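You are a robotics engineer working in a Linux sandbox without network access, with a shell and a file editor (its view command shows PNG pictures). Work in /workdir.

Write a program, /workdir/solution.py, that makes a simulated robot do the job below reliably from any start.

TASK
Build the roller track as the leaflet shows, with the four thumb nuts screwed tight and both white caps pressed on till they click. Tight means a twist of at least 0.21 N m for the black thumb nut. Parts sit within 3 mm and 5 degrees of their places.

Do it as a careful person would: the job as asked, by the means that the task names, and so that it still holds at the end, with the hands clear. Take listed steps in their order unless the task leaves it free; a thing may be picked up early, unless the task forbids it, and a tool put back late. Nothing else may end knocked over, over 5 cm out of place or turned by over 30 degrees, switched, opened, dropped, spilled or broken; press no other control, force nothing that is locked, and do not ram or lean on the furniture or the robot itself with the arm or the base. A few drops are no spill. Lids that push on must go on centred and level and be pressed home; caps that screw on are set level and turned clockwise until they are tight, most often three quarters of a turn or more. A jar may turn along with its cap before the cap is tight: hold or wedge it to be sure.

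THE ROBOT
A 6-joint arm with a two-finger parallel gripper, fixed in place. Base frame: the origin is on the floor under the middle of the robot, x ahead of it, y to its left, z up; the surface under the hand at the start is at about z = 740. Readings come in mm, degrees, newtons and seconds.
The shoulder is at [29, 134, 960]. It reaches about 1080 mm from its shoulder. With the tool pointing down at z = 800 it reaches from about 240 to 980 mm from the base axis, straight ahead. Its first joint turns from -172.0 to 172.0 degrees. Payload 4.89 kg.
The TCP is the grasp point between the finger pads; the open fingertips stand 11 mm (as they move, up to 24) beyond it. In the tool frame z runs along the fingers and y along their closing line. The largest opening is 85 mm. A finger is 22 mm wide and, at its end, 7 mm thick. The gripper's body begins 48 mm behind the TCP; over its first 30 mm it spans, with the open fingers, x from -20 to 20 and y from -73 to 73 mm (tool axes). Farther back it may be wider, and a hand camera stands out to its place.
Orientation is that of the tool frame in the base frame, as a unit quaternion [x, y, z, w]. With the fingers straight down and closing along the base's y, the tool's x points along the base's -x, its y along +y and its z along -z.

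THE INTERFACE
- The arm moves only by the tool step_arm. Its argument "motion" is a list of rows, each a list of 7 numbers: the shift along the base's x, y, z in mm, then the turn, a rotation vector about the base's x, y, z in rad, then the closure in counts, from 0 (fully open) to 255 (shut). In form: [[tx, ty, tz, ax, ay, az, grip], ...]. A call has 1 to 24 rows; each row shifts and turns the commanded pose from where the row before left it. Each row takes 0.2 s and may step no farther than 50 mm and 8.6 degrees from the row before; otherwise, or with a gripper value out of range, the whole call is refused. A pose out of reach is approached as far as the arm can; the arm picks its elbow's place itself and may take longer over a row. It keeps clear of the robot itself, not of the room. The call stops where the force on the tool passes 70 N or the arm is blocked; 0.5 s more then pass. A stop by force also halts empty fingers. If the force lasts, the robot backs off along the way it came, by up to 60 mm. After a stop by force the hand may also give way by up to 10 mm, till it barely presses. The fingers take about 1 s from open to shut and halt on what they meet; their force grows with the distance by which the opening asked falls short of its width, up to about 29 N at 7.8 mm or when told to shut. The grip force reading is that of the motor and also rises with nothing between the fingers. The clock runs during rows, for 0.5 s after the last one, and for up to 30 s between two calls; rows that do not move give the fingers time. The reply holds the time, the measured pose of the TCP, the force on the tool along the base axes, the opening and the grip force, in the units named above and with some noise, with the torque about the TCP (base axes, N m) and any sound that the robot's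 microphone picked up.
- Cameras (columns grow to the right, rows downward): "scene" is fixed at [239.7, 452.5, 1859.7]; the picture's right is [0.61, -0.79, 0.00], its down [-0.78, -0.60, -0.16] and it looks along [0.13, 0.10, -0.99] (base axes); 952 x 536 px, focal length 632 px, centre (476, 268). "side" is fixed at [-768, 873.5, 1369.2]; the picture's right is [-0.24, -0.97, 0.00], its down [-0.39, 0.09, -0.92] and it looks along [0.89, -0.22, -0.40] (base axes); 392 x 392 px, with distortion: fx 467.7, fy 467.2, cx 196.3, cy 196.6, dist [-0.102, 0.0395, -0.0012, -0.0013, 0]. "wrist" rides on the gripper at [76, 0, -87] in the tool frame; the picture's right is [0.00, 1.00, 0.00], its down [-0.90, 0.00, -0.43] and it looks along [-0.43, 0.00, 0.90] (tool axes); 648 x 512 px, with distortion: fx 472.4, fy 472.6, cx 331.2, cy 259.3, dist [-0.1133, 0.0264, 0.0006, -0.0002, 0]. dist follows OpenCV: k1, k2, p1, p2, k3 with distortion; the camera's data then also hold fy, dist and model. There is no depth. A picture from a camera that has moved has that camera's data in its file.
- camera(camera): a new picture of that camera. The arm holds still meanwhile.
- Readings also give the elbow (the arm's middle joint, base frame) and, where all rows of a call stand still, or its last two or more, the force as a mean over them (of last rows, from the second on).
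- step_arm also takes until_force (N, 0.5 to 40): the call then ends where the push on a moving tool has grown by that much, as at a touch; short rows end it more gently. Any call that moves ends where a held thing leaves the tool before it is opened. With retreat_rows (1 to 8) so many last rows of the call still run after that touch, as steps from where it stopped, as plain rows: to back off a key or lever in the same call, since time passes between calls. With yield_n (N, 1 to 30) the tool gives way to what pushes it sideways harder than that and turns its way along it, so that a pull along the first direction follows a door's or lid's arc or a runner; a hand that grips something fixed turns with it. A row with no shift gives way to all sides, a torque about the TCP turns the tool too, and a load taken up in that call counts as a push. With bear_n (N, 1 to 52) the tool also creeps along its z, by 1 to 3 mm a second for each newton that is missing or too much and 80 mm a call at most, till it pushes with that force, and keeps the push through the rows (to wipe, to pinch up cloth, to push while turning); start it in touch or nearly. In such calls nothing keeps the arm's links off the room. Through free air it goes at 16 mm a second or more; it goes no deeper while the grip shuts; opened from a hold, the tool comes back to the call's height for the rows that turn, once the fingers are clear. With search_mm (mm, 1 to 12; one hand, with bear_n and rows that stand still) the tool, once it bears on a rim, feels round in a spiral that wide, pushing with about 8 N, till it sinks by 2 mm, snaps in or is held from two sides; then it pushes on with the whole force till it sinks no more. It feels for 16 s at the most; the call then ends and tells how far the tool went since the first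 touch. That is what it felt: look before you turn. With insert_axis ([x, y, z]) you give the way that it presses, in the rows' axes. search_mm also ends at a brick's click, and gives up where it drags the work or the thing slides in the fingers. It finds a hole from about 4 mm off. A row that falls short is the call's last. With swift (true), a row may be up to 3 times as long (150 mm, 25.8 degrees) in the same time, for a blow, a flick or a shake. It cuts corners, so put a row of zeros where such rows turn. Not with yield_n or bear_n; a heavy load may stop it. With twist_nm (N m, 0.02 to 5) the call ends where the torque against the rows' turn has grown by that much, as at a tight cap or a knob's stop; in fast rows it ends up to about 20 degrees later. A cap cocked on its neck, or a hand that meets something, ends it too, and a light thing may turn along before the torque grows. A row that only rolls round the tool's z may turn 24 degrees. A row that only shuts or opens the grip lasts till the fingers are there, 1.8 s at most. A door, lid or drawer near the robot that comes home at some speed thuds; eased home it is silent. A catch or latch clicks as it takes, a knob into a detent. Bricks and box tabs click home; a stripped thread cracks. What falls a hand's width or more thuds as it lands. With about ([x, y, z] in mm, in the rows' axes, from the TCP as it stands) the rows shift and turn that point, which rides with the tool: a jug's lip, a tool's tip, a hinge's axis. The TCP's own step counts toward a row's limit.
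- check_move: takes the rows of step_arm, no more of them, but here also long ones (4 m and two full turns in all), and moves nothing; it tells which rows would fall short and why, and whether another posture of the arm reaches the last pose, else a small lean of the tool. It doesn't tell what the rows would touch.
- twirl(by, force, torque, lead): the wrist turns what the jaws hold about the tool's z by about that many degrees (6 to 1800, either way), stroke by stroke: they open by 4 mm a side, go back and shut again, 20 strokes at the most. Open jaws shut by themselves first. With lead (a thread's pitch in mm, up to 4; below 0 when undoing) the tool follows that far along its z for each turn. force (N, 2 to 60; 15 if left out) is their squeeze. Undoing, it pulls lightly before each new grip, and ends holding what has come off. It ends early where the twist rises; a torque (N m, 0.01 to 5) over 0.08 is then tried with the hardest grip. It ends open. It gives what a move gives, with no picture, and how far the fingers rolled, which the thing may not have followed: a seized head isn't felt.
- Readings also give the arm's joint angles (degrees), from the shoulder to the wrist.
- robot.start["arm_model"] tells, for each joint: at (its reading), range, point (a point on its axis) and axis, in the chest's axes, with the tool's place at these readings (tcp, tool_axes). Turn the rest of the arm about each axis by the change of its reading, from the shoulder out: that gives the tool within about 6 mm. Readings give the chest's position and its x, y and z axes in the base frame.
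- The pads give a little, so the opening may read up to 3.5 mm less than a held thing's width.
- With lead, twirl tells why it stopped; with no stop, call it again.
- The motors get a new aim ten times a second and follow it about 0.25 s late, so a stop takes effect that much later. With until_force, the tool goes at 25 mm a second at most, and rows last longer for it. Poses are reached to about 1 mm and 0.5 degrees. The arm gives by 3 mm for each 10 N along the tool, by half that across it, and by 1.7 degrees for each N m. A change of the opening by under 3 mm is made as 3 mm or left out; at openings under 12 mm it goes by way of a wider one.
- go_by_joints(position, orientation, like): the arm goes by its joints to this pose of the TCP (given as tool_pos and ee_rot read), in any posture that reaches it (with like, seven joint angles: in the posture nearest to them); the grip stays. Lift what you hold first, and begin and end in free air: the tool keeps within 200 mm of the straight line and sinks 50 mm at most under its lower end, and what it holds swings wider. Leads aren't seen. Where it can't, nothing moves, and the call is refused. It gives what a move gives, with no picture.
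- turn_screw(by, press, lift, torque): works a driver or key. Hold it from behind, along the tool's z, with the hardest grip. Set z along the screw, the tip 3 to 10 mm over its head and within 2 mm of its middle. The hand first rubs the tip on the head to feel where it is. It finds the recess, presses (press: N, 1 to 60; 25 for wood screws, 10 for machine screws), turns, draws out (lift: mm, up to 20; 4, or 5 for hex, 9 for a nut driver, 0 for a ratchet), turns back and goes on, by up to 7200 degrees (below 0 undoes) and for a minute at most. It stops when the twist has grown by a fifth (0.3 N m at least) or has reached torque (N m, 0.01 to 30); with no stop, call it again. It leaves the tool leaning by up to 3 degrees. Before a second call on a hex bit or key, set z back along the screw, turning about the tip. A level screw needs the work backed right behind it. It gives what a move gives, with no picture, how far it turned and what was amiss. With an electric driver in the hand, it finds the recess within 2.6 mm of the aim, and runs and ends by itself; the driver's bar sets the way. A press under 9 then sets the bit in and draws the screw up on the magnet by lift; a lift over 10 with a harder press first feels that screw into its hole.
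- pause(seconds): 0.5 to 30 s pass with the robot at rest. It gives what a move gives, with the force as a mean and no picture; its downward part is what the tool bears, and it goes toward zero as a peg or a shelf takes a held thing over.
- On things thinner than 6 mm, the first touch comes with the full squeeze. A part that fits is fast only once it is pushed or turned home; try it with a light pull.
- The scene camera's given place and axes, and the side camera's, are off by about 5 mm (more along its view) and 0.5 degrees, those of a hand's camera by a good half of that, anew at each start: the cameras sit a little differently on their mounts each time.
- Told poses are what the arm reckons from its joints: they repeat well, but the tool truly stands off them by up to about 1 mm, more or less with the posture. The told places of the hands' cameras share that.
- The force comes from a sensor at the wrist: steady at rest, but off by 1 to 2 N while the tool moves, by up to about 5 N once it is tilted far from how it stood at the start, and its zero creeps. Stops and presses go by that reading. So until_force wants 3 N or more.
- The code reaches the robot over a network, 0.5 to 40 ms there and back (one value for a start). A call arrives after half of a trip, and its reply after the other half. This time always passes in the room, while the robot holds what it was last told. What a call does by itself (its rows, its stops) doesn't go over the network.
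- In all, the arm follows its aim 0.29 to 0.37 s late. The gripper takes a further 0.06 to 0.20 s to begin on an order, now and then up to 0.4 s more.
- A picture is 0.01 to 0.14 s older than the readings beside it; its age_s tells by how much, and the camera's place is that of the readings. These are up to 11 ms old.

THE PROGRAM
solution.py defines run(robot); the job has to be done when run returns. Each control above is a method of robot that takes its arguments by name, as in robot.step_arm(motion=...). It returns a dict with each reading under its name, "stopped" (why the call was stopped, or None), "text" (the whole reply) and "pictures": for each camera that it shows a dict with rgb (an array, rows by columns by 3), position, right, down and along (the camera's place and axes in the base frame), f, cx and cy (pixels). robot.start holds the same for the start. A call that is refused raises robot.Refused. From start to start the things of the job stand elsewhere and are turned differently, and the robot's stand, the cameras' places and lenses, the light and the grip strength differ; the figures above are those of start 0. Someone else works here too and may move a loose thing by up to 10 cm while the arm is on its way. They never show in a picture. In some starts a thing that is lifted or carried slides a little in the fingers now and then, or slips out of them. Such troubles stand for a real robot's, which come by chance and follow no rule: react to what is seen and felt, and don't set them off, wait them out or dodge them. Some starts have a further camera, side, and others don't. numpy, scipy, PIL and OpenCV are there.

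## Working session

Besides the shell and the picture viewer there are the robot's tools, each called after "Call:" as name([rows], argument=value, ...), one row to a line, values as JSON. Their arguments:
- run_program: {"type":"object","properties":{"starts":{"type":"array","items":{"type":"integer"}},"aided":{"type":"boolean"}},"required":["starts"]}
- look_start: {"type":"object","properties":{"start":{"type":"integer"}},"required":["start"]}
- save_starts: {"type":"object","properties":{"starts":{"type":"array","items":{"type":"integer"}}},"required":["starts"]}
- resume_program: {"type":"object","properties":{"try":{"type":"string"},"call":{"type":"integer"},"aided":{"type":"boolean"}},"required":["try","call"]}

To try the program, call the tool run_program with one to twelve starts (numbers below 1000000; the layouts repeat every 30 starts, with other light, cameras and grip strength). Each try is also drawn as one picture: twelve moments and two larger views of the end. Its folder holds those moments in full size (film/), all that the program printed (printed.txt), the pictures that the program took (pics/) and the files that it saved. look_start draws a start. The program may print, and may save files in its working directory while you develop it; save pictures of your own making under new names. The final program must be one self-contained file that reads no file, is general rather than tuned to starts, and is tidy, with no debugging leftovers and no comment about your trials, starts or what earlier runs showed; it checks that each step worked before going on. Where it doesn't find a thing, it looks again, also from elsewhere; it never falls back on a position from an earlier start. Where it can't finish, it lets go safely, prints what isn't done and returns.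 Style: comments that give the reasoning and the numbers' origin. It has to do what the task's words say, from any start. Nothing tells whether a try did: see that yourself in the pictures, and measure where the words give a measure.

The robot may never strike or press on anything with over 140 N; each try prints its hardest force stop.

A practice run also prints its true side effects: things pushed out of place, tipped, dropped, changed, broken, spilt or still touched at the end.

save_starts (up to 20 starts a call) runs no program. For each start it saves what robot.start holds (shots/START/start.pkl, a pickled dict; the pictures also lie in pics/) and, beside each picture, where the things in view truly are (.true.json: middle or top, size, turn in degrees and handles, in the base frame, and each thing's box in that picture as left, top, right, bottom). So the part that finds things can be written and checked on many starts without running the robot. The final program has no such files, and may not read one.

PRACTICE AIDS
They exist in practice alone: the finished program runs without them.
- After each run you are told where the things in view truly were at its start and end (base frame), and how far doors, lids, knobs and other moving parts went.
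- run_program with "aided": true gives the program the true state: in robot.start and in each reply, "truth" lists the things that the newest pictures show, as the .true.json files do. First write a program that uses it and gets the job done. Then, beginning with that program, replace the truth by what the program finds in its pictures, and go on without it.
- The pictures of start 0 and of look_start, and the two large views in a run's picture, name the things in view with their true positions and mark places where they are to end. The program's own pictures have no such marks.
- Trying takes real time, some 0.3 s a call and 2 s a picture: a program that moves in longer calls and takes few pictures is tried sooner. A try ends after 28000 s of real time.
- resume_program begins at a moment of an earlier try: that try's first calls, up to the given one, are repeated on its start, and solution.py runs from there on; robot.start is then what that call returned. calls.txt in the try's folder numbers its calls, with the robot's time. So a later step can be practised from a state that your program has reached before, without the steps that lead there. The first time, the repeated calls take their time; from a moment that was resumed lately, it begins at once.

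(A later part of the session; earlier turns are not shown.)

Call:
run_program(starts=[48,49,51,52,53,56,58,59,35,38,47,67])

```text
start 48: the program ran to its end; ended at 1764 s after 766 calls; force stops 0; side effects: none; picture: runs/026_start48/film.png
truly, at the start (base frame, mm): notched rail middle [342.0, 723.0, 764.0], turned -135.0 degrees; guide bar middle [267.0, 805.0, 760.0], turned 45.0 degrees; notched rail middle [330.0, 794.0, 764.0], turned 43.0 degrees; guide bar middle [255.0, 911.0, 760.0], turned -151.0 degrees; track roller middle [616.0, 255.0, 766.0], turned 45.0 degrees; track roller middle [655.0, 294.0, 766.0], turned 45.0 degrees; track roller middle [694.0, 333.0, 766.0], turned 45.0 degrees; track roller middle [733.0, 372.0, 766.0], turned 45.0 degrees; track roller middle [771.0, 411.0, 766.0], turned 45.0 degrees; track roller middle [810.0, 450.0, 766.0], turned 45.0 degrees; end stop middle [481.0, 354.0, 775.0], turned -116.0 degrees; black thumb nut middle [293.0, 581.0, 760.0], turned 179.0 degrees; black thumb nut middle [452.0, 493.0, 760.0], turned 170.0 degrees; black thumb nut middle [525.0, 421.0, 760.0], turned -3.0 degrees; black thumb nut middle [385.0, 508.0, 760.0], turned 69.0 degrees; pin cap middle [413.0, 420.0, 760.0], turned -21.0 degrees
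truly, at the end (base frame, mm): notched rail middle [596.0, 668.0, 778.0], turned -45.0 degrees; guide bar middle [596.0, 668.0, 798.0], turned -45.0 degrees; notched rail middle [476.0, 547.0, 778.0], turned 135.0 degrees; guide bar middle [476.0, 547.0, 798.0], turned 135.0 degrees; track roller middle [458.0, 688.0, 782.0], turned 135.0 degrees; track roller middle [489.0, 656.0, 782.0], turned 135.0 degrees; track roller middle [521.0, 624.0, 782.0], turned 135.0 degrees; track roller middle [553.0, 592.0, 782.0], turned 135.0 degrees; track roller middle [585.0, 561.0, 782.0], turned 135.0 degrees; track roller middle [616.0, 528.0, 782.0], turned 135.0 degrees; end stop middle [636.0, 508.0, 789.0], turned -45.0 degrees; black thumb nut middle [377.0, 646.0, 814.0], turned -56.0 degrees; black thumb nut middle [695.0, 568.0, 814.0], turned -71.0 degrees; black thumb nut middle [575.0, 448.0, 814.0], turned 127.0 degrees; black thumb nut middle [497.0, 766.0, 814.0], turned -155.0 degrees; pin cap middle [655.0, 528.0, 821.0], turned -32.0 degrees
thumb nut 1: the fingers did not get round the thumb nut
all done

start 49: the program ran to its end; ended at 1730 s after 754 calls; force stops 0; side effects: none; picture: runs/026_start49/film.png
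truly, at the start (base frame, mm): notched rail middle [377.0, 688.0, 764.0], turned -135.0 degrees; guide bar middle [298.0, 899.0, 760.0], turned -137.0 degrees; notched rail middle [338.0, 727.0, 764.0], turned 45.0 degrees; guide bar middle [264.0, 808.0, 760.0], turned 45.0 degrees; track roller middle [651.0, 220.0, 766.0], turned 45.0 degrees; track roller middle [690.0, 259.0, 766.0], turned 45.0 degrees; track roller middle [729.0, 298.0, 766.0], turned 45.0 degrees; track roller middle [768.0, 337.0, 766.0], turned 45.0 degrees; track roller middle [807.0, 375.0, 766.0], turned 45.0 degrees; track roller middle [846.0, 414.0, 766.0], turned 45.0 degrees; end stop middle [440.0, 414.0, 775.0], turned 58.0 degrees; black thumb nut middle [366.0, 554.0, 760.0], turned 68.0 degrees; black thumb nut middle [420.0, 515.0, 760.0], turned -108.0 degrees; black thumb nut middle [571.0, 308.0, 760.0], turned -114.0 degrees; black thumb nut middle [474.0, 457.0, 760.0], turned -4.0 degrees; pin cap middle [549.0, 387.0, 760.0], turned -139.0 degrees
truly, at the end (base frame, mm): notched rail middle [631.0, 632.0, 778.0], turned -45.0 degrees; guide bar middle [512.0, 511.0, 798.0], turned 135.0 degrees; notched rail middle [512.0, 511.0, 778.0], turned 135.0 degrees; guide bar middle [632.0, 631.0, 798.0], turned -45.0 degrees; track roller middle [492.0, 652.0, 782.0], turned 135.0 degrees; track roller middle [524.0, 619.0, 782.0], turned 135.0 degrees; track roller middle [555.0, 587.0, 782.0], turned 135.0 degrees; track roller middle [587.0, 556.0, 782.0], turned 135.0 degrees; track roller middle [619.0, 523.0, 782.0], turned 135.0 degrees; track roller middle [651.0, 492.0, 782.0], turned 135.0 degrees; end stop middle [671.0, 473.0, 789.0], turned 135.0 degrees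; black thumb nut middle [532.0, 730.0, 814.0], turned -162.0 degrees; black thumb nut middle [730.0, 532.0, 814.0], turned 9.0 degrees; black thumb nut middle [412.0, 610.0, 814.0], turned 71.0 degrees; black thumb nut middle [610.0, 412.0, 814.0], turned 111.0 degrees; pin cap middle [650.0, 452.0, 821.0], turned -134.0 degrees
all done

start 51: the program ran to its end; ended at 1932 s after 864 calls; force stops 0; side effects: none; picture: runs/026_start51/film.png
truly, at the start (base frame, mm): notched rail middle [306.0, 759.0, 764.0], turned -135.0 degrees; guide bar middle [232.0, 840.0, 760.0], turned 45.0 degrees; notched rail middle [267.0, 798.0, 764.0], turned 45.0 degrees; guide bar middle [161.0, 962.0, 757.0], turned 89.0 degrees; track roller middle [581.0, 291.0, 766.0], turned 45.0 degrees; track roller middle [619.0, 330.0, 766.0], turned 45.0 degrees; track roller middle [658.0, 368.0, 766.0], turned 45.0 degrees; track roller middle [697.0, 407.0, 766.0], turned 45.0 degrees; track roller middle [736.0, 446.0, 766.0], turned 45.0 degrees; track roller middle [775.0, 485.0, 766.0], turned 45.0 degrees; end stop middle [340.0, 585.0, 775.0], turned 72.0 degrees; black thumb nut middle [264.0, 645.0, 760.0], turned 39.0 degrees; black thumb nut middle [252.0, 554.0, 755.0], turned 137.0 degrees; black thumb nut middle [351.0, 486.0, 760.0], turned 26.0 degrees; black thumb nut middle [416.0, 508.0, 760.0], turned -134.0 degrees; pin cap middle [466.0, 408.0, 760.0], turned -105.0 degrees
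truly, at the end (base frame, mm): notched rail middle [561.0, 703.0, 778.0], turned -45.0 degrees; guide bar middle [561.0, 703.0, 798.0], turned 135.0 degrees; notched rail middle [441.0, 581.0, 778.0], turned 135.0 degrees; guide bar middle [440.0, 583.0, 798.0], turned 135.0 degrees; track roller middle [423.0, 722.0, 782.0], turned 135.0 degrees; track roller middle [454.0, 691.0, 782.0], turned 135.0 degrees; track roller middle [486.0, 659.0, 782.0], turned 135.0 degrees; track roller middle [518.0, 627.0, 782.0], turned 135.0 degrees; track roller middle [550.0, 595.0, 782.0], turned 135.0 degrees; track roller middle [581.0, 564.0, 782.0], turned 135.0 degrees; end stop middle [600.0, 543.0, 789.0], turned 135.0 degrees; black thumb nut middle [660.0, 603.0, 814.0], turned 149.0 degrees; black thumb nut middle [462.0, 801.0, 814.0], turned -149.0 degrees; black thumb nut middle [342.0, 681.0, 814.0], turned 166.0 degrees; black thumb nut middle [540.0, 483.0, 814.0], turned -14.0 degrees; pin cap middle [620.0, 563.0, 821.0], turned -103.0 degrees
near guide bar: the part has slipped out of the fingers
all done

start 52: the program ran to its end; ended at 1727 s after 733 calls; force stops 0; side effects: none; picture: runs/026_start52/film.png
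truly, at the start (base frame, mm): notched rail middle [306.0, 759.0, 764.0], turned -135.0 degrees; guide bar middle [232.0, 840.0, 760.0], turned 45.0 degrees; notched rail middle [267.0, 798.0, 764.0], turned 45.0 degrees; guide bar middle [134.0, 893.0, 759.0], turned -112.0 degrees; track roller middle [581.0, 291.0, 766.0], turned 45.0 degrees; track roller middle [619.0, 330.0, 766.0], turned 45.0 degrees; track roller middle [658.0, 368.0, 766.0], turned 45.0 degrees; track roller middle [697.0, 407.0, 766.0], turned 45.0 degrees; track roller middle [736.0, 446.0, 766.0], turned 45.0 degrees; track roller middle [775.0, 485.0, 766.0], turned 45.0 degrees; end stop middle [460.0, 424.0, 775.0], turned -72.0 degrees; black thumb nut middle [260.0, 630.0, 760.0], turned 130.0 degrees; black thumb nut middle [337.0, 618.0, 760.0], turned 97.0 degrees; black thumb nut middle [388.0, 568.0, 760.0], turned -48.0 degrees; black thumb nut middle [371.0, 455.0, 760.0], turned 20.0 degrees; pin cap middle [276.0, 552.0, 760.0], turned 10.0 degrees
truly, at the end (base frame, mm): notched rail middle [561.0, 703.0, 778.0], turned -45.0 degrees; guide bar middle [561.0, 702.0, 798.0], turned 135.0 degrees; notched rail middle [441.0, 582.0, 778.0], turned 135.0 degrees; guide bar middle [440.0, 582.0, 798.0], turned -45.0 degrees; track roller middle [422.0, 722.0, 782.0], turned 135.0 degrees; track roller middle [454.0, 691.0, 782.0], turned 135.0 degrees; track roller middle [485.0, 659.0, 782.0], turned 135.0 degrees; track roller middle [517.0, 627.0, 782.0], turned 135.0 degrees; track roller middle [549.0, 596.0, 782.0], turned 135.0 degrees; track roller middle [581.0, 564.0, 782.0], turned 135.0 degrees; end stop middle [600.0, 544.0, 789.0], turned -45.0 degrees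; black thumb nut middle [660.0, 603.0, 814.0], turned -124.0 degrees; black thumb nut middle [462.0, 801.0, 814.0], turned -138.0 degrees; black thumb nut middle [540.0, 483.0, 814.0], turned 66.0 degrees; black thumb nut middle [341.0, 681.0, 814.0], turned 158.0 degrees; pin cap middle [619.0, 563.0, 821.0], turned -18.0 degrees
all done

start 53: the program ran to its end; ended at 1817 s after 783 calls; force stops 0; side effects: none; picture: runs/026_start53/film.png
truly, at the start (base frame, mm): notched rail middle [306.0, 688.0, 764.0], turned -135.0 degrees; guide bar middle [221.0, 742.0, 760.0], turned -132.0 degrees; notched rail middle [267.0, 727.0, 764.0], turned 45.0 degrees; guide bar middle [250.0, 882.0, 760.0], turned -132.0 degrees; track roller middle [581.0, 220.0, 766.0], turned 45.0 degrees; track roller middle [619.0, 259.0, 766.0], turned 45.0 degrees; track roller middle [658.0, 298.0, 766.0], turned 45.0 degrees; track roller middle [697.0, 337.0, 766.0], turned 45.0 degrees; track roller middle [736.0, 375.0, 766.0], turned 45.0 degrees; track roller middle [775.0, 414.0, 766.0], turned 45.0 degrees; end stop middle [250.0, 527.0, 775.0], turned 146.0 degrees; black thumb nut middle [421.0, 448.0, 760.0], turned -140.0 degrees; black thumb nut middle [313.0, 472.0, 760.0], turned 15.0 degrees; black thumb nut middle [369.0, 505.0, 760.0], turned -45.0 degrees; black thumb nut middle [349.0, 407.0, 760.0], turned -33.0 degrees; pin cap middle [509.0, 318.0, 760.0], turned 46.0 degrees
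truly, at the end (base frame, mm): notched rail middle [561.0, 631.0, 778.0], turned -45.0 degrees; guide bar middle [561.0, 631.0, 798.0], turned 135.0 degrees; notched rail middle [441.0, 511.0, 778.0], turned 135.0 degrees; guide bar middle [441.0, 511.0, 798.0], turned 135.0 degrees; track roller middle [423.0, 651.0, 782.0], turned 135.0 degrees; track roller middle [454.0, 619.0, 782.0], turned 135.0 degrees; track roller middle [486.0, 588.0, 782.0], turned 135.0 degrees; track roller middle [518.0, 556.0, 782.0], turned 135.0 degrees; track roller middle [549.0, 524.0, 782.0], turned 135.0 degrees; track roller middle [581.0, 492.0, 782.0], turned 135.0 degrees; end stop middle [600.0, 473.0, 789.0], turned 135.0 degrees; black thumb nut middle [660.0, 532.0, 814.0], turned -41.0 degrees; black thumb nut middle [540.0, 412.0, 814.0], turned 133.0 degrees; black thumb nut middle [462.0, 730.0, 814.0], turned 93.0 degrees; black thumb nut middle [342.0, 610.0, 814.0], turned 109.0 degrees; pin cap middle [620.0, 492.0, 821.0], turned 48.0 degrees
thumb nut 2: the thumb nut is no longer where it was
all done

start 56: the program ran to its end; ended at 1777 s after 784 calls; force stops 0; side effects: none; picture: runs/026_start56/film.png
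truly, at the start (base frame, mm): notched rail middle [200.0, 723.0, 764.0], turned -135.0 degrees; guide bar middle [126.0, 805.0, 760.0], turned 45.0 degrees; notched rail middle [161.0, 762.0, 764.0], turned 45.0 degrees; guide bar middle [70.0, 893.0, 760.0], turned -150.0 degrees; track roller middle [474.0, 255.0, 766.0], turned 45.0 degrees; track roller middle [513.0, 294.0, 766.0], turned 45.0 degrees; track roller middle [552.0, 333.0, 766.0], turned 45.0 degrees; track roller middle [591.0, 372.0, 766.0], turned 45.0 degrees; track roller middle [630.0, 411.0, 766.0], turned 45.0 degrees; track roller middle [669.0, 450.0, 766.0], turned 45.0 degrees; end stop middle [398.0, 408.0, 775.0], turned 70.0 degrees; black thumb nut middle [206.0, 478.0, 760.0], turned 25.0 degrees; black thumb nut middle [255.0, 414.0, 753.0], turned -135.0 degrees; black thumb nut middle [157.0, 549.0, 760.0], turned 61.0 degrees; black thumb nut middle [170.0, 632.0, 760.0], turned 40.0 degrees; pin cap middle [253.0, 519.0, 760.0], turned -49.0 degrees
truly, at the end (base frame, mm): notched rail middle [456.0, 667.0, 778.0], turned -45.0 degrees; guide bar middle [456.0, 666.0, 798.0], turned 135.0 degrees; notched rail middle [335.0, 545.0, 778.0], turned 135.0 degrees; guide bar middle [335.0, 546.0, 798.0], turned -45.0 degrees; track roller middle [316.0, 686.0, 782.0], turned 135.0 degrees; track roller middle [348.0, 654.0, 782.0], turned 135.0 degrees; track roller middle [380.0, 622.0, 782.0], turned 135.0 degrees; track roller middle [412.0, 591.0, 782.0], turned 135.0 degrees; track roller middle [444.0, 559.0, 782.0], turned 135.0 degrees; track roller middle [475.0, 527.0, 782.0], turned 135.0 degrees; end stop middle [494.0, 508.0, 789.0], turned 135.0 degrees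; black thumb nut middle [236.0, 645.0, 814.0], turned 153.0 degrees; black thumb nut middle [356.0, 765.0, 814.0], turned 18.0 degrees; black thumb nut middle [434.0, 447.0, 814.0], turned 170.0 degrees; black thumb nut middle [554.0, 567.0, 814.0], turned 147.0 degrees; pin cap middle [474.0, 488.0, 821.0], turned -63.0 degrees
all done

start 58: the program ran to its end; ended at 1820 s after 768 calls; force stops 0; side effects: none; picture: runs/026_start58/film.png
truly, at the start (base frame, mm): notched rail middle [306.0, 688.0, 764.0], turned -135.0 degrees; guide bar middle [232.0, 769.0, 760.0], turned 45.0 degrees; notched rail middle [267.0, 727.0, 764.0], turned 45.0 degrees; guide bar middle [96.0, 824.0, 757.0], turned 81.0 degrees; track roller middle [581.0, 220.0, 766.0], turned 45.0 degrees; track roller middle [619.0, 259.0, 766.0], turned 45.0 degrees; track roller middle [658.0, 298.0, 766.0], turned 45.0 degrees; track roller middle [697.0, 337.0, 766.0], turned 45.0 degrees; track roller middle [736.0, 375.0, 766.0], turned 45.0 degrees; track roller middle [775.0, 414.0, 766.0], turned 45.0 degrees; end stop middle [445.0, 392.0, 775.0], turned 31.0 degrees; black thumb nut middle [352.0, 511.0, 760.0], turned -136.0 degrees; black thumb nut middle [284.0, 491.0, 760.0], turned -29.0 degrees; black thumb nut middle [239.0, 547.0, 760.0], turned 138.0 degrees; black thumb nut middle [508.0, 339.0, 760.0], turned -178.0 degrees; pin cap middle [608.0, 420.0, 760.0], turned -32.0 degrees
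truly, at the end (base frame, mm): notched rail middle [561.0, 633.0, 778.0], turned -45.0 degrees; guide bar middle [561.0, 632.0, 798.0], turned -45.0 degrees; notched rail middle [440.0, 512.0, 778.0], turned 135.0 degrees; guide bar middle [441.0, 512.0, 798.0], turned -45.0 degrees; track roller middle [421.0, 651.0, 782.0], turned 135.0 degrees; track roller middle [453.0, 621.0, 782.0], turned 135.0 degrees; track roller middle [485.0, 589.0, 782.0], turned 135.0 degrees; track roller middle [516.0, 556.0, 782.0], turned 135.0 degrees; track roller middle [548.0, 524.0, 782.0], turned 135.0 degrees; track roller middle [581.0, 493.0, 782.0], turned 135.0 degrees; end stop middle [599.0, 473.0, 789.0], turned -45.0 degrees; black thumb nut middle [660.0, 533.0, 814.0], turned -29.0 degrees; black thumb nut middle [342.0, 611.0, 814.0], turned 107.0 degrees; black thumb nut middle [539.0, 413.0, 814.0], turned -121.0 degrees; black thumb nut middle [462.0, 731.0, 814.0], turned -31.0 degrees; pin cap middle [580.0, 453.0, 821.0], turned 31.0 degrees
thumb nut 2: the thumb nut is no longer where it was
all done

start 59: the program ran to its end; ended at 1743 s after 756 calls; force stops 0; side effects: none; picture: runs/026_start59/film.png
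truly, at the start (base frame, mm): notched rail middle [306.0, 688.0, 764.0], turned -135.0 degrees; guide bar middle [232.0, 769.0, 760.0], turned 45.0 degrees; notched rail middle [267.0, 727.0, 764.0], turned 45.0 degrees; guide bar middle [204.0, 899.0, 758.0], turned 65.0 degrees; track roller middle [581.0, 220.0, 766.0], turned 45.0 degrees; track roller middle [619.0, 259.0, 766.0], turned 45.0 degrees; track roller middle [658.0, 298.0, 766.0], turned 45.0 degrees; track roller middle [697.0, 337.0, 766.0], turned 45.0 degrees; track roller middle [736.0, 375.0, 766.0], turned 45.0 degrees; track roller middle [775.0, 414.0, 766.0], turned 45.0 degrees; end stop middle [425.0, 433.0, 775.0], turned -144.0 degrees; black thumb nut middle [324.0, 556.0, 760.0], turned 11.0 degrees; black thumb nut middle [332.0, 474.0, 760.0], turned 165.0 degrees; black thumb nut middle [369.0, 505.0, 760.0], turned -45.0 degrees; black thumb nut middle [391.0, 370.0, 760.0], turned 105.0 degrees; pin cap middle [551.0, 361.0, 760.0], turned -173.0 degrees
truly, at the end (base frame, mm): notched rail middle [560.0, 631.0, 778.0], turned -45.0 degrees; guide bar middle [561.0, 631.0, 798.0], turned -45.0 degrees; notched rail middle [441.0, 510.0, 778.0], turned 135.0 degrees; guide bar middle [441.0, 510.0, 798.0], turned -45.0 degrees; track roller middle [421.0, 650.0, 782.0], turned 136.0 degrees; track roller middle [453.0, 618.0, 782.0], turned 136.0 degrees; track roller middle [485.0, 587.0, 782.0], turned 135.0 degrees; track roller middle [516.0, 554.0, 782.0], turned 136.0 degrees; track roller middle [548.0, 523.0, 782.0], turned 136.0 degrees; track roller middle [581.0, 492.0, 782.0], turned 135.0 degrees; end stop middle [599.0, 472.0, 789.0], turned -45.0 degrees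; black thumb nut middle [461.0, 730.0, 814.0], turned 137.0 degrees; black thumb nut middle [539.0, 412.0, 814.0], turned -79.0 degrees; black thumb nut middle [659.0, 532.0, 814.0], turned 68.0 degrees; black thumb nut middle [341.0, 609.0, 814.0], turned -103.0 degrees; pin cap middle [580.0, 452.0, 821.0], turned 152.0 degrees
all done

start 35: the program ran to its end; ended at 1736 s after 780 calls; force stops 0; side effects: none; picture: runs/026_start35/film.png
truly, at the start (base frame, mm): notched rail middle [342.0, 794.0, 764.0], turned -135.0 degrees; guide bar middle [267.0, 875.0, 760.0], turned 45.0 degrees; notched rail middle [303.0, 833.0, 764.0], turned 45.0 degrees; guide bar middle [189.0, 952.0, 759.0], turned 67.0 degrees; track roller middle [616.0, 326.0, 766.0], turned 45.0 degrees; track roller middle [655.0, 365.0, 766.0], turned 45.0 degrees; track roller middle [694.0, 404.0, 766.0], turned 45.0 degrees; track roller middle [733.0, 443.0, 766.0], turned 45.0 degrees; track roller middle [771.0, 482.0, 766.0], turned 45.0 degrees; track roller middle [810.0, 520.0, 766.0], turned 45.0 degrees; end stop middle [532.0, 463.0, 775.0], turned -140.0 degrees; black thumb nut middle [331.0, 684.0, 760.0], turned -45.0 degrees; black thumb nut middle [336.0, 616.0, 760.0], turned -45.0 degrees; black thumb nut middle [280.0, 629.0, 760.0], turned -121.0 degrees; black thumb nut middle [423.0, 513.0, 760.0], turned -164.0 degrees; pin cap middle [520.0, 392.0, 760.0], turned 97.0 degrees
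truly, at the end (base frame, mm): notched rail middle [596.0, 739.0, 778.0], turned -45.0 degrees; guide bar middle [595.0, 738.0, 798.0], turned 135.0 degrees; notched rail middle [476.0, 618.0, 778.0], turned 135.0 degrees; guide bar middle [476.0, 618.0, 798.0], turned 135.0 degrees; track roller middle [457.0, 758.0, 782.0], turned 135.0 degrees; track roller middle [489.0, 726.0, 782.0], turned 135.0 degrees; track roller middle [520.0, 694.0, 782.0], turned 135.0 degrees; track roller middle [552.0, 663.0, 782.0], turned 135.0 degrees; track roller middle [583.0, 630.0, 782.0], turned 135.0 degrees; track roller middle [615.0, 598.0, 782.0], turned 135.0 degrees; end stop middle [635.0, 579.0, 789.0], turned -45.0 degrees; black thumb nut middle [497.0, 837.0, 814.0], turned -18.0 degrees; black thumb nut middle [695.0, 639.0, 814.0], turned 63.0 degrees; black thumb nut middle [575.0, 519.0, 814.0], turned -27.0 degrees; black thumb nut middle [377.0, 716.0, 814.0], turned -31.0 degrees; pin cap middle [655.0, 599.0, 821.0], turned 103.0 degrees
all done

start 38: the program ran to its end; ended at 2302 s after 927 calls; force stops 0; side effects: none; picture: runs/026_start38/film.png
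truly, at the start (base frame, mm): notched rail middle [271.0, 653.0, 764.0], turned -135.0 degrees; guide bar middle [197.0, 734.0, 760.0], turned 45.0 degrees; notched rail middle [232.0, 692.0, 764.0], turned 45.0 degrees; guide bar middle [132.0, 774.0, 760.0], turned -122.0 degrees; track roller middle [545.0, 185.0, 766.0], turned 45.0 degrees; track roller middle [584.0, 223.0, 766.0], turned 45.0 degrees; track roller middle [623.0, 262.0, 766.0], turned 45.0 degrees; track roller middle [662.0, 301.0, 766.0], turned 45.0 degrees; track roller middle [701.0, 340.0, 766.0], turned 45.0 degrees; track roller middle [740.0, 379.0, 766.0], turned 45.0 degrees; end stop middle [470.0, 351.0, 775.0], turned -146.0 degrees; black thumb nut middle [458.0, 286.0, 760.0], turned 36.0 degrees; black thumb nut middle [245.0, 545.0, 760.0], turned -92.0 degrees; black thumb nut middle [297.0, 433.0, 760.0], turned 156.0 degrees; black thumb nut middle [345.0, 468.0, 760.0], turned 165.0 degrees; pin cap middle [405.0, 347.0, 760.0], turned 131.0 degrees
truly, at the end (base frame, mm): notched rail middle [526.0, 596.0, 778.0], turned -45.0 degrees; guide bar middle [526.0, 596.0, 798.0], turned -45.0 degrees; notched rail middle [406.0, 476.0, 778.0], turned 135.0 degrees; guide bar middle [405.0, 476.0, 798.0], turned 135.0 degrees; track roller middle [387.0, 616.0, 782.0], turned 135.0 degrees; track roller middle [418.0, 583.0, 782.0], turned 135.0 degrees; track roller middle [450.0, 553.0, 782.0], turned 135.0 degrees; track roller middle [481.0, 520.0, 782.0], turned 135.0 degrees; track roller middle [513.0, 488.0, 782.0], turned 135.0 degrees; track roller middle [546.0, 456.0, 782.0], turned 135.0 degrees; end stop middle [565.0, 437.0, 789.0], turned -45.0 degrees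; black thumb nut middle [306.0, 575.0, 814.0], turned -163.0 degrees; black thumb nut middle [426.0, 695.0, 814.0], turned 28.0 degrees; black thumb nut middle [504.0, 377.0, 814.0], turned -97.0 degrees; black thumb nut middle [624.0, 497.0, 814.0], turned -85.0 degrees; pin cap middle [584.0, 457.0, 821.0], turned 131.0 degrees
far rail: the rail is no longer where it was
far rail: the fingers did not get round the rail
all done

start 47: the program ran to its end; ended at 1709 s after 763 calls; force stops 0; side effects: none; picture: runs/026_start47/film.png
truly, at the start (base frame, mm): notched rail middle [377.0, 759.0, 764.0], turned -135.0 degrees; guide bar middle [303.0, 840.0, 760.0], turned 45.0 degrees; notched rail middle [338.0, 798.0, 764.0], turned 45.0 degrees; guide bar middle [190.0, 932.0, 756.0], turned -96.0 degrees; track roller middle [651.0, 291.0, 766.0], turned 45.0 degrees; track roller middle [690.0, 330.0, 766.0], turned 45.0 degrees; track roller middle [729.0, 368.0, 766.0], turned 45.0 degrees; track roller middle [768.0, 407.0, 766.0], turned 45.0 degrees; track roller middle [807.0, 446.0, 766.0], turned 45.0 degrees; track roller middle [846.0, 485.0, 766.0], turned 45.0 degrees; end stop middle [438.0, 590.0, 775.0], turned 40.0 degrees; black thumb nut middle [366.0, 649.0, 760.0], turned -45.0 degrees; black thumb nut middle [538.0, 405.0, 760.0], turned 135.0 degrees; black thumb nut middle [402.0, 530.0, 760.0], turned -64.0 degrees; black thumb nut middle [317.0, 614.0, 760.0], turned 110.0 degrees; pin cap middle [450.0, 487.0, 760.0], turned 99.0 degrees
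truly, at the end (base frame, mm): notched rail middle [633.0, 703.0, 778.0], turned -45.0 degrees; guide bar middle [632.0, 702.0, 798.0], turned -45.0 degrees; notched rail middle [513.0, 582.0, 778.0], turned 135.0 degrees; guide bar middle [513.0, 582.0, 798.0], turned 135.0 degrees; track roller middle [494.0, 722.0, 782.0], turned 135.0 degrees; track roller middle [524.0, 690.0, 782.0], turned 135.0 degrees; track roller middle [557.0, 658.0, 782.0], turned 135.0 degrees; track roller middle [588.0, 626.0, 782.0], turned 135.0 degrees; track roller middle [621.0, 595.0, 782.0], turned 135.0 degrees; track roller middle [653.0, 563.0, 782.0], turned 135.0 degrees; end stop middle [672.0, 544.0, 789.0], turned -45.0 degrees; black thumb nut middle [533.0, 801.0, 814.0], turned -10.0 degrees; black thumb nut middle [413.0, 681.0, 814.0], turned -73.0 degrees; black thumb nut middle [611.0, 483.0, 814.0], turned 52.0 degrees; black thumb nut middle [731.0, 603.0, 814.0], turned -158.0 degrees; pin cap middle [691.0, 563.0, 821.0], turned 86.0 degrees
all done

start 67: the program ran to its end; ended at 1918 s after 854 calls; force stops 0; side effects: none; picture: runs/026_start67/film.png
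truly, at the start (base frame, mm): notched rail middle [377.0, 759.0, 764.0], turned -135.0 degrees; guide bar middle [303.0, 840.0, 760.0], turned 45.0 degrees; notched rail middle [338.0, 798.0, 764.0], turned 45.0 degrees; guide bar middle [315.0, 900.0, 760.0], turned 46.0 degrees; track roller middle [651.0, 291.0, 766.0], turned 45.0 degrees; track roller middle [690.0, 330.0, 766.0], turned 45.0 degrees; track roller middle [729.0, 368.0, 766.0], turned 45.0 degrees; track roller middle [768.0, 407.0, 766.0], turned 45.0 degrees; track roller middle [807.0, 446.0, 766.0], turned 45.0 degrees; track roller middle [846.0, 485.0, 766.0], turned 45.0 degrees; end stop middle [547.0, 462.0, 775.0], turned 45.0 degrees; black thumb nut middle [358.0, 610.0, 760.0], turned 97.0 degrees; black thumb nut middle [389.0, 540.0, 760.0], turned -115.0 degrees; black thumb nut middle [309.0, 574.0, 754.0], turned 116.0 degrees; black thumb nut middle [448.0, 570.0, 760.0], turned 148.0 degrees; pin cap middle [436.0, 511.0, 760.0], turned -38.0 degrees
truly, at the end (base frame, mm): notched rail middle [632.0, 703.0, 778.0], turned -45.0 degrees; guide bar middle [632.0, 703.0, 798.0], turned -45.0 degrees; notched rail middle [511.0, 582.0, 778.0], turned 135.0 degrees; guide bar middle [511.0, 583.0, 798.0], turned -45.0 degrees; track roller middle [493.0, 723.0, 782.0], turned 135.0 degrees; track roller middle [524.0, 691.0, 782.0], turned 135.0 degrees; track roller middle [556.0, 658.0, 782.0], turned 135.0 degrees; track roller middle [588.0, 627.0, 782.0], turned 135.0 degrees; track roller middle [620.0, 595.0, 782.0], turned 135.0 degrees; track roller middle [652.0, 563.0, 782.0], turned 135.0 degrees; end stop middle [671.0, 543.0, 789.0], turned 135.0 degrees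; black thumb nut middle [610.0, 483.0, 814.0], turned -151.0 degrees; black thumb nut middle [412.0, 681.0, 814.0], turned 19.0 degrees; black thumb nut middle [533.0, 801.0, 814.0], turned 153.0 degrees; black thumb nut middle [730.0, 603.0, 814.0], turned -102.0 degrees; pin cap middle [690.0, 563.0, 821.0], turned -45.0 degrees
all done
```

```bash
cd /workdir; for s in 48 49 51 52 53 56 58 59 35 38 47 67; do echo "== $s"; f=runs/026_start$s/log.txt; grep "^< tighten" $f | sed 's/.*(np.float64(//; s/).*//' | cut -c1-5 | tr '\n' ' '; echo; grep -c "search_mm" $f; grep -i "heard\|click\|snap" $f | grep "^   #" | sed 's/.*op [0-9.]*\/[0-9]* //' | cut -c1-110; grep "^< follow_plate" $f | tail -1; done
```

```text
== 48
0.389 0.360 0.320 0.369 
2
the tool went since the first touch: [-0.3, 0.2, -0.9] | heard: snap | stopped in row 3: it sank and bears aga
the tool went since the first touch: [-0.3, -0.3, -0.9] | heard: snap | stopped in row 3: it sank and bears ag
< follow_plate [3.4s] [0. 0. 0.] [0. 0. 0.]
== 49
0.350 0.330 0.350 0.369 
5
heard: snap
the tool went since the first touch: [-0.1, 0.2, -1.0] | heard: snap | stopped in row 3: it sank and bears aga
< follow_plate [3.0s] [0. 0. 0.] [0. 0. 0.]
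== 51
0.240 0.281 0.289 0.262 0.261 
4
the tool went since the first touch: [-0.3, 0.0, -1.0] | heard: snap | stopped in row 3: it sank and bears aga
the tool went since the first touch: [-0.4, 0.1, -1.0] | heard: snap | stopped in row 3: it sank and bears aga
< follow_plate [3.4s] [0. 0. 0.] [0. 0. 0.]
== 52
0.380 0.360 0.360 0.319 
2
heard: snap
the tool went since the first touch: [-0.1, -0.4, -1.0] | heard: snap | stopped in row 3: it sank and bears ag
< follow_plate [3.1s] [0. 0. 0.] [0. 0. 0.]
== 53
0.340 0.320 0.329 0.330 
4
the tool went since the first touch: [0.0, 0.4, -1.1] | heard: snap | stopped in row 3: it sank and bears agai
heard: snap
< follow_plate [3.3s] [0. 0. 0.] [0. 0. 0.]
== 56
0.320 0.254 0.369 0.319 
4
the tool went since the first touch: [-0.2, -0.4, -1.0] | heard: snap | stopped in row 3: it sank and bears ag
the tool went since the first touch: [-0.4, -0.1, -1.0] | heard: snap | stopped in row 3: it sank and bears ag
< follow_plate [3.4s] [0. 0. 0.] [0. 0. 0.]
== 58
0.379 0.380 0.380 0.380 
6
the tool went since the first touch: [-0.3, -0.4, -0.9] | heard: snap | stopped in row 3: it sank and bears ag
heard: snap
< follow_plate [3.1s] [0. 0. 0.] [0. 0. 0.]
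== 59
0.340 0.266 0.380 0.360 
7
the tool went since the first touch: [-0.1, 0.2, -1.0] | heard: snap | stopped in row 3: it sank and bears aga
the tool went since the first touch: [-0.5, 0.0, -0.9] | heard: snap | stopped in row 3: it sank and bears aga
< follow_plate [4.1s] [-0.06 -0.52  0.  ] [0.   0.   0.16]
== 35
0.329 0.399 0.340 0.436 
4
heard: snap
heard: snap
< follow_plate [3.0s] [0. 0. 0.] [0. 0. 0.]
== 38
0.370 0.460 0.319 0.369 
2
the tool went since the first touch: [-0.3, -0.2, -0.9] | heard: snap | stopped in row 3: it sank and bears ag
the tool went since the first touch: [-0.3, -0.3, -0.9] | heard: snap | stopped in row 3: it sank and bears ag
< follow_plate [2.9s] [0. 0. 0.] [0. 0. 0.]
== 47
0.339 0.369 0.349 0.405 
3
heard: snap
heard: snap
< follow_plate [5.1s] [ 0.66  0.19 -0.  ] [-0.   -0.    0.15]
== 67
0.359 0.340 0.529 0.323 
2
heard: snap
heard: snap
< follow_plate [2.8s] [0. 0. 0.] [0. 0. 0.]
```

```bash
cd /workdir && ./F 48 "STEP 10" 60; ls runs/026_start48 | head -30
```

```text
##### STEP 10 thumb nut 1
> stroke 
< stroke [4.6s] (np.float64(0.0), 256, -56)
> inspect thumb nut
  fit[inspect] thumb nut 0.84 [ -37.24 -177.37   -5.78] [-1.34 -0.82 -0.01] 
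< inspect [22.7s] True [ -37.24 -177.37   -5.78] [0. 0. 0.]
> plan thumb nut  30 3 
< plan [0.3s] tool [ -37.24 -177.37   14.06] tilt 0 roll -0 pitch 0 grasp [ 0.    0.   19.84] margin 16
> take thumb nut   16
  fit[take] thumb nut 0.86 [ -37.45 -177.17   -5.98] [-0.49  0.29  0.  ] d=[-0.21  0.19 -0.2 ] [-0.49  0.29 -0.  ]
   #325 t663/769 2  at [ -36.4 -177.9   59.6] F [-0.8 -0.3 -0.3] T [ 0.04 -0.17 -0.04] op 45.2/0 
   #326 t665/770 7 {'uf': 6} at [ -37.3 -177.8   33.5] F [-1.1 -0.3 -0.1] T [ 0.01 -0.21 -0.02] op 45.2/0 
   #327 t667/771 3 {'uf': 6} at [ -37.4 -177.5   22.5] F [-1.1 -0.4 -0.1] T [ 0.04 -0.21 -0.03] op 45.2/0 
   #328 t668/772 3 {'uf': 6} at [ -37.  -177.6   14.3] F [-1.1 -0.1  0. ] T [ 0.01 -0.23 -0.04] op 45.2/0 
   #329 t670/772 2  at [ -37.3 -176.8   14.4] F [-1.  -0.2 -0.3] T [ 0.02 -0.15 -0.03] op 0.0/26 
> let_go thumb nut 16
   #330 t672/773 2  at [ -37.2 -176.7   14.4] F [-0.7 -0.3 -0.4] T [ 0.06 -0.16 -0.02] op 46.0/0 
   #331 t673/774 3 {'uf': 8} at [ -37.3 -176.9   39.1] F [-0.6  0.3 -0.8] T [-0.06 -0.14 -0.05] op 46.0/0 
! take: the fingers did not get round the thumb nut
!!! thumb nut 1: the fingers did not get round the thumb nut
> recover
   #332 t674/774 2  at [ -37.3 -177.    38.9] F [-0.6  0.1 -1. ] T [-0.01 -0.16 -0.05] op 46.0/0 
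   #333 t677/775 3 {'uf': 8} at [ -37.1 -177.1   95. ] F [-1.3  0.2 -0.8] T [-0.05 -0.25 -0.03] op 46.0/0 
> follow_plate
   #334 t678/775 2  at [ -37.  -177.2   94.8] F [-1.4  0.1 -0.8] T [-0.06 -0.24 -0.04] op 46.0/0 
  fit[glance] base plate 0.94 [-0.53 -0.98  0.  ] [-0.   -0.   -0.02] d=[-0.53 -0.98  0.  ] [-0.   -0.   -0.02]
< follow_plate [2.8s] [0. 0. 0.] [0. 0. 0.]
> occupant thumb nut 
  fit[occupant] thumb nut 0.19 [-151.01  -89.36   53.17] [-36.37  41.72  10.54] 
  fit[occupant] thumb nut 0.19 [-151.01  -89.36   53.17] [-36.37  41.72  10.54] 
< occupant [6.0s] None
> stroke 
< stroke [2.0s] (np.float64(0.0), 256, -56)
> survey 
< survey [13.2s] 
       end stop [ 139.73 -218.24   10.56] [ 0.25 -0.44 19.34]
       thumb nut [ 123.69 -139.42   -4.68] [-0.1   0.4   0.12]
       thumb nut [-153.78 -190.35   -4.77] [-0.6  -1.46 -0.02]
       thumb nut [ -88.82 -139.43   -4.54] [ 0.3  -2.32 -0.07]
       thumb nut [  20.86 -140.42   -4.61] [-1.54  0.76  0.01]
       cap [ 188.69 -102.5    -3.99] [ 0.57 -1.07 -0.01]
       cap [  44.81 -219.31   -4.06] [-0.55 -0.37  0.  ]
     ? cap [-409.3  -213.93   -7.68] [1.08 0.62 0.14]
     ? cap [-260.27 -214.4    -6.47] [ 1.07  0.2  -0.  ]
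     ? cap [-341.81 -214.31   -4.69] [ 0.79 -1.08 -0.07]
     ? cap [-309.57 -214.14   -6.31] [ 0.96 -0.66  0.17]
> inspect thumb nut
  fit[inspect] thumb nut 0.83 [-154.06 -190.51   -5.7 ] [-0.95  0.73 87.97] 
< inspect [11.9s] True [-154.06 -190.51   -5.7 ] [ 0.    0.   87.97]
> plan thumb nut  30 3 
< plan [0.2s] tool [-154.06 -190.51   14.14] tilt 0 roll -2 pitch 0 grasp [ 0.    0.   19.84] margin 16
> take thumb nut   16
  fit[take] thumb nut 0.87 [-154.23 -190.29   -5.89] [-0.33 -0.1  87.97] d=[ 0.22  0.18 -0.19] [-0.28  0.15  0.  ]
   #364 t730/825 2  at [-154.1 -191.1   59.4] F [-0.8  0.1 -0.4] T [-0.01 -0.15 -0.03] op 46.0/0 
   #365 t733/826 7 {'uf': 6} at [-154.3 -190.9   34.9] F [-1.  -0.  -0.5] T [-0.01 -0.21 -0.04] op 46.0/0 
   #366 t734/826 4 {'uf': 6} at [-154.4 -190.8   22.2] F [-0.4 -0.2 -0.5] T [ 0.   -0.1  -0.03] op 46.0/0 
   #367 t735/827 3 {'uf': 6} at [-154.4 -190.5   14.2] F [-1.1  0.4 -0.3] T [-0.08 -0.21 -0.03] op 46.0/0 
   #368 t737/829 2  at [-154.4 -190.6   14.2] F [-1.   0.3 -0.2] T [-0.08 -0.23 -0.03] op 29.9/33 
   #369 t741/831 5 {'uf': 8} at [-153.6 -190.6  100.7] F [-0.5  0.2 -1.5] T [-0.05 -0.13 -0.04] op 29.9/32 
> bring  30
calls.txt
cp_0.pk
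cp_1.pk
cp_10.pk
cp_11.pk
cp_12.pk
cp_13.pk
cp_14.pk
cp_15.pk
cp_16.pk
cp_2.pk
cp_3.pk
cp_4.pk
cp_5.pk
cp_6.pk
cp_7.pk
cp_8.pk
cp_9.pk
cp_survey.pk
end.png
film
film.png
fits
log.txt
pics
printed.txt
solution.py
```

```bash
cd /workdir && grep -h "TRUE-est" runs/*/log.txt | sed 's/.*{/{/' | sed 's/[-0-9.]\+/N/g' | sort | uniq -c | sort -rn | head; ./F 51 "STEP 10" 400 | grep -n -A22 "^> tighten" | cut -c1-170 | head -70
```

```text
   1777 {'yaw': N, 'tilt': N, 'foot_top_z': [N, N]}
72:> tighten  
73-   #445 t973/1080 2  at [-140.1  -83.8   68. ] F [ 1.1 -0.6  0.2] T [-0.01  0.06 -0.03] op 30.1/22 
74-   #446 t974/1082 3  at [-140.3  -84.5   68. ] F [2.1 1.  2.4] T [0.02 0.02 0.01] op 29.4/22 
75-   #447 t975/1085 3  at [-140.3  -85.    68.5] F [1.5 0.9 2.8] T [0.02 0.05 0.05] op 29.4/22 
76-   #448 t976/1087 3  at [-140.5  -85.3   68.3] F [ 0.5 -0.1  2.5] T [0.04 0.02 0.03] op 29.1/22 
77-   #449 t978/1089 3  at [-140.9  -85.7   68.2] F [ 0.1 -0.7  0.4] T [-0.02  0.18  0.07] op 29.1/22 
78-   #450 t979/1092 3  at [-140.8  -85.4   68.2] F [-0.6 -2.6  0.2] T [-0.08 -0.04  0.09] op 28.8/22 
79-   #451 t980/1095 3  at [-140.8  -85.4   68.2] F [-0.  -0.5  0. ] T [-0.04  0.07  0.17] op 28.8/21 
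80-   #452 t982/1099 3  at [-140.7  -85.4   68.2] F [0.2 0.  0.1] T [0.06 0.05 0.19] op 28.8/22 
81-   #453 t983/1102 3  at [-140.8  -85.4   68.2] F [ 0.4 -0.2  0.1] T [0.02 0.11 0.18] op 29.1/22 
82-   #454 t984/1105 3  at [-140.8  -85.4   68.2] F [ 0.3 -0.2 -0.1] T [0.06 0.14 0.19] op 29.1/22 
83-   #455 t986/1107 3  at [-140.8  -85.4   68.2] F [ 0.4 -0.1  0.5] T [-0.18  0.02  0.23] op 29.1/22 
84-   #456 t987/1109 3  at [-141.   -85.4   68.1] F [ 0.2 -0.2  0.2] T [0.11 0.06 0.22] op 29.4/22 
85-   #457 t988/1111 3  at [-141.   -85.4   68.1] F [ 0.2 -0.1  0.3] T [0.16 0.08 0.21] op 29.4/22 
86-   #458 t989/1113 3  at [-141.   -85.4   68.1] F [ 0.2 -0.2  0.1] T [-0.07  0.04  0.19] op 30.1/22 
87-   #459 t991/1115 3  at [-141.   -85.3   68.1] F [ 0.4 -0.3  0.1] T [0.01 0.06 0.18] op 30.1/22 
88-   #460 t992/1117 2  at [-140.1  -84.7   68. ] F [ 0.2 -0.2  0. ] T [ 0.04  0.02 -0.01] op 39.0/0 
89-< tighten [38.4s] (np.float64(0.2408091323389), np.int64(214))
90-   #461 t994/1117 7  at [-140.2  -85.3   68. ] F [-0.  -0.1  0.1] T [-0.   -0.01 -0.01] op 39.0/0 
91-   #462 t996/1120 2  at [-140.3  -85.3   68.1] F [-0.5 -0.   0.5] T [ 0.03 -0.16  0.05] op 29.1/22 
92-   #463 t997/1121 24 {'twist_nm': 0.15} at [-140.3  -85.2   68.1] F [-0.1  0.6  0.3] T [-0.05  0.06 -0.03] op 29.1/22 stopped in row 2: the torque grew by the amount a
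93-   #464 t998/1122 2  at [-140.3  -85.2   68.1] F [-0.1 -0.1  0. ] T [-0.01  0.03  0.  ] op 38.4/0 
94-   #465 t999/1123 2  at [-140.3  -85.2   68.1] F [ 0.1 -0.1  0.1] T [ 0.    0.01 -0.02] op 38.4/0 
95:> tighten  
96-   #466 t1000/1125 2  at [-140.3  -85.2   68.1] F [-0.  -0.3  0.4] T [0.13 0.15 0.  ] op 29.1/22 
97-   #467 t1002/1127 3  at [-140.2  -84.7   68.1] F [-0.7 -2.   0.2] T [0.01 0.03 0.25] op 29.1/22 
98-   #468 t1003/1129 3  at [-140.2  -84.3   68. ] F [ 0.1 -0.2  0. ] T [0.11 0.05 0.23] op 29.4/22 
99-   #469 t1004/1131 3  at [-140.3  -84.4   68. ] F [ 0.6 -0.4  0.1] T [ 0.06 -0.    0.23] op 29.4/22 
100-   #470 t1006/1133 3  at [-140.2  -84.5   68. ] F [ 0.1 -0.6  0.2] T [0.07 0.03 0.15] op 30.1/22 
101-   #471 t1007/1135 3  at [-140.2  -84.5   68. ] F [ 0.  -0.3  0.5] T [0.01 0.07 0.1 ] op 30.1/22 
102-   #472 t1008/1137 3  at [-140.2  -84.5   67.9] F [ 0.2 -0.2  0.3] T [-0.02 -0.01  0.12] op 30.1/22 
103-   #473 t1010/1139 3  at [-140.2  -84.5   67.9] F [ 0.2 -0.4  0.4] T [-0.04 -0.05  0.1 ] op 29.4/22 
104-   #474 t1011/1141 3  at [-140.1  -84.5   67.9] F [ 0.2 -0.2  0.1] T [-0.04 -0.05  0.05] op 29.4/22 
105-   #475 t1012/1143 3  at [-140.1  -84.5   67.9] F [ 0.4 -0.4  0.3] T [0.13 0.13 0.04] op 29.1/22 
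106-   #476 t1013/1145 3  at [-140.1  -84.5   67.9] F [ 0.2 -0.7 -0. ] T [0.15 0.11 0.22] op 28.8/22 
107-   #477 t1015/1147 3  at [-140.1  -84.5   67.9] F [ 0.2 -0.6  0.2] T [0.24 0.06 0.27] op 29.1/22 
108-   #478 t1016/1149 3  at [-140.   -84.5   67.9] F [ 0.3 -0.7  0.1] T [-0.04  0.    0.21] op 29.4/22 
109-   #479 t1017/1151 3  at [-140.1  -84.6   67.9] F [ 0.2 -0.8  0.1] T [0.14 0.04 0.18] op 29.4/22 
110-   #480 t1019/1153 3  at [-140.1  -84.5   67.8] F [ 2.2 -2.5  0.4] T [0.04 0.02 0.15] op 30.1/22 
111-   #481 t1020/1154 2  at [-140.3  -84.3   67.9] F [ 0.7 -1.1  0.2] T [ 0.08  0.01 -0.01] op 38.7/0 
112-< tighten [31.8s] (np.float64(0.2819915989727881), np.int64(214))
113-> let_go thumb nut 9
114-   #482 t1022/1155 3 {'uf': 8} at [-140.2  -84.7   92.9] F [-0.1 -0.4 -0.2] T [ 0.03 -0.01 -0.04] op 38.7/0 
115-> follow_plate
116-   #483 t1023/1155 2  at [-140.1  -84.6   94.9] F [-0.2 -0.2 -0.4] T [-0.01 -0.06 -0.03] op 38.7/0 
117-  fit[glance] base plate 0.95 [-0.42 -0.36  0.  ] [-0.   -0.   -0.09] d=[-0.42 -0.36  0.  ] [-0.   -0.   -0.09]
--
191:> tighten  
192-   #552 t1223/1389 2  at [139.3 -85.6  67.9] F [ 0.2 -0.8  0.3] T [ 0.08 -0.    0.02] op 29.1/22 
193-   #553 t1224/1392 3  at [139.3 -85.6  67.9] F [ 0.2 -0.3  0.3] T [ 0.04 -0.01  0.2 ] op 29.1/22 
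194-   #554 t1226/1394 3  at [139.3 -85.6  67.8] F [-0.5 -0.2  0.2] T [-0.13 -0.16  0.2 ] op 29.1/22 
195-   #555 t1227/1396 3  at [139.3 -85.6  67.8] F [-0.5 -0.5  0.1] T [-0.01 -0.02  0.16] op 29.4/21 
196-   #556 t1228/1398 3  at [139.3 -85.6  67.8] F [-0.5 -0.5  0.2] T [ 0.08 -0.09  0.17] op 29.4/22 
197-   #557 t1229/1400 3  at [139.3 -85.6  67.8] F [-0.5 -0.3  0.3] T [ 0.12 -0.06  0.17] op 30.1/21 
198-   #558 t1231/1404 3  at [139.3 -85.6  67.8] F [-0.6 -0.5 -0. ] T [ 0.11 -0.08  0.13] op 30.1/22 
199-   #559 t1232/1407 3  at [139.2 -85.6  67.7] F [-0.6 -0.5  0. ] T [ 0.1  -0.07  0.09] op 30.1/22 
200-   #560 t1233/1409 3  at [139.2 -85.6  67.7] F [-0.6 -0.6 -0. ] T [-0.   -0.08  0.08] op 29.4/22 
201-   #561 t1235/1412 3  at [139.2 -85.6  67.7] F [-0.6 -0.5  0.1] T [0.12 0.01 0.07] op 29.4/22 
202-   #562 t1236/1415 3  at [139.1 -85.5  67.7] F [-0.5 -0.4  0.1] T [ 0.01 -0.06 -0.03] op 29.1/22 
203-   #563 t1237/1419 3  at [139.1 -85.5  67.7] F [-0.5 -0.3  0.1] T [ 0.16 -0.06  0.13] op 29.1/21 
204-   #564 t1238/1423 3  at [139.  -85.6  67.7] F [-0.4 -0.3  0.1] T [0.01 0.04 0.25] op 29.1/22 
205-   #565 t1240/1426 3  at [139.  -85.5  67.7] F [-0.6 -0.6  0.2] T [ 0.03 -0.04  0.26] op 29.1/22 
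206-   #566 t1241/1429 3  at [139.4 -85.4  67.7] F [-1.1  0.9 -0.2] T [0.12 0.01 0.21] op 29.4/21 
207-   #567 t1242/1431 2  at [139.4 -85.4  67.7] F [-0.3  0.1 -0.1] T [-0.02 -0.06 -0.03] op 38.7/0 
208-< tighten [43.4s] (np.float64(0.2892617674480754), np.int64(190))
209-> let_go thumb nut 9
210-   #568 t1244/1432 3 {'uf': 8} at [139.3 -85.6  92.7] F [-0.1 -0.7 -0.4] T [ 0.1  -0.01 -0.03] op 38.7/0 
211-> follow_plate
212-   #569 t1245/1432 2  at [139.5 -85.3  94.7] F [-0.5 -0.5 -0.6] T [ 0.06 -0.06 -0.02] op 38.7/0 
213-  fit[glance] base plate 0.94 [-0.26 -0.42  0.  ] [-0.    0.   -0.11] d=[-0.26 -0.42  0.  ] [-0.    0.   -0.11]
```

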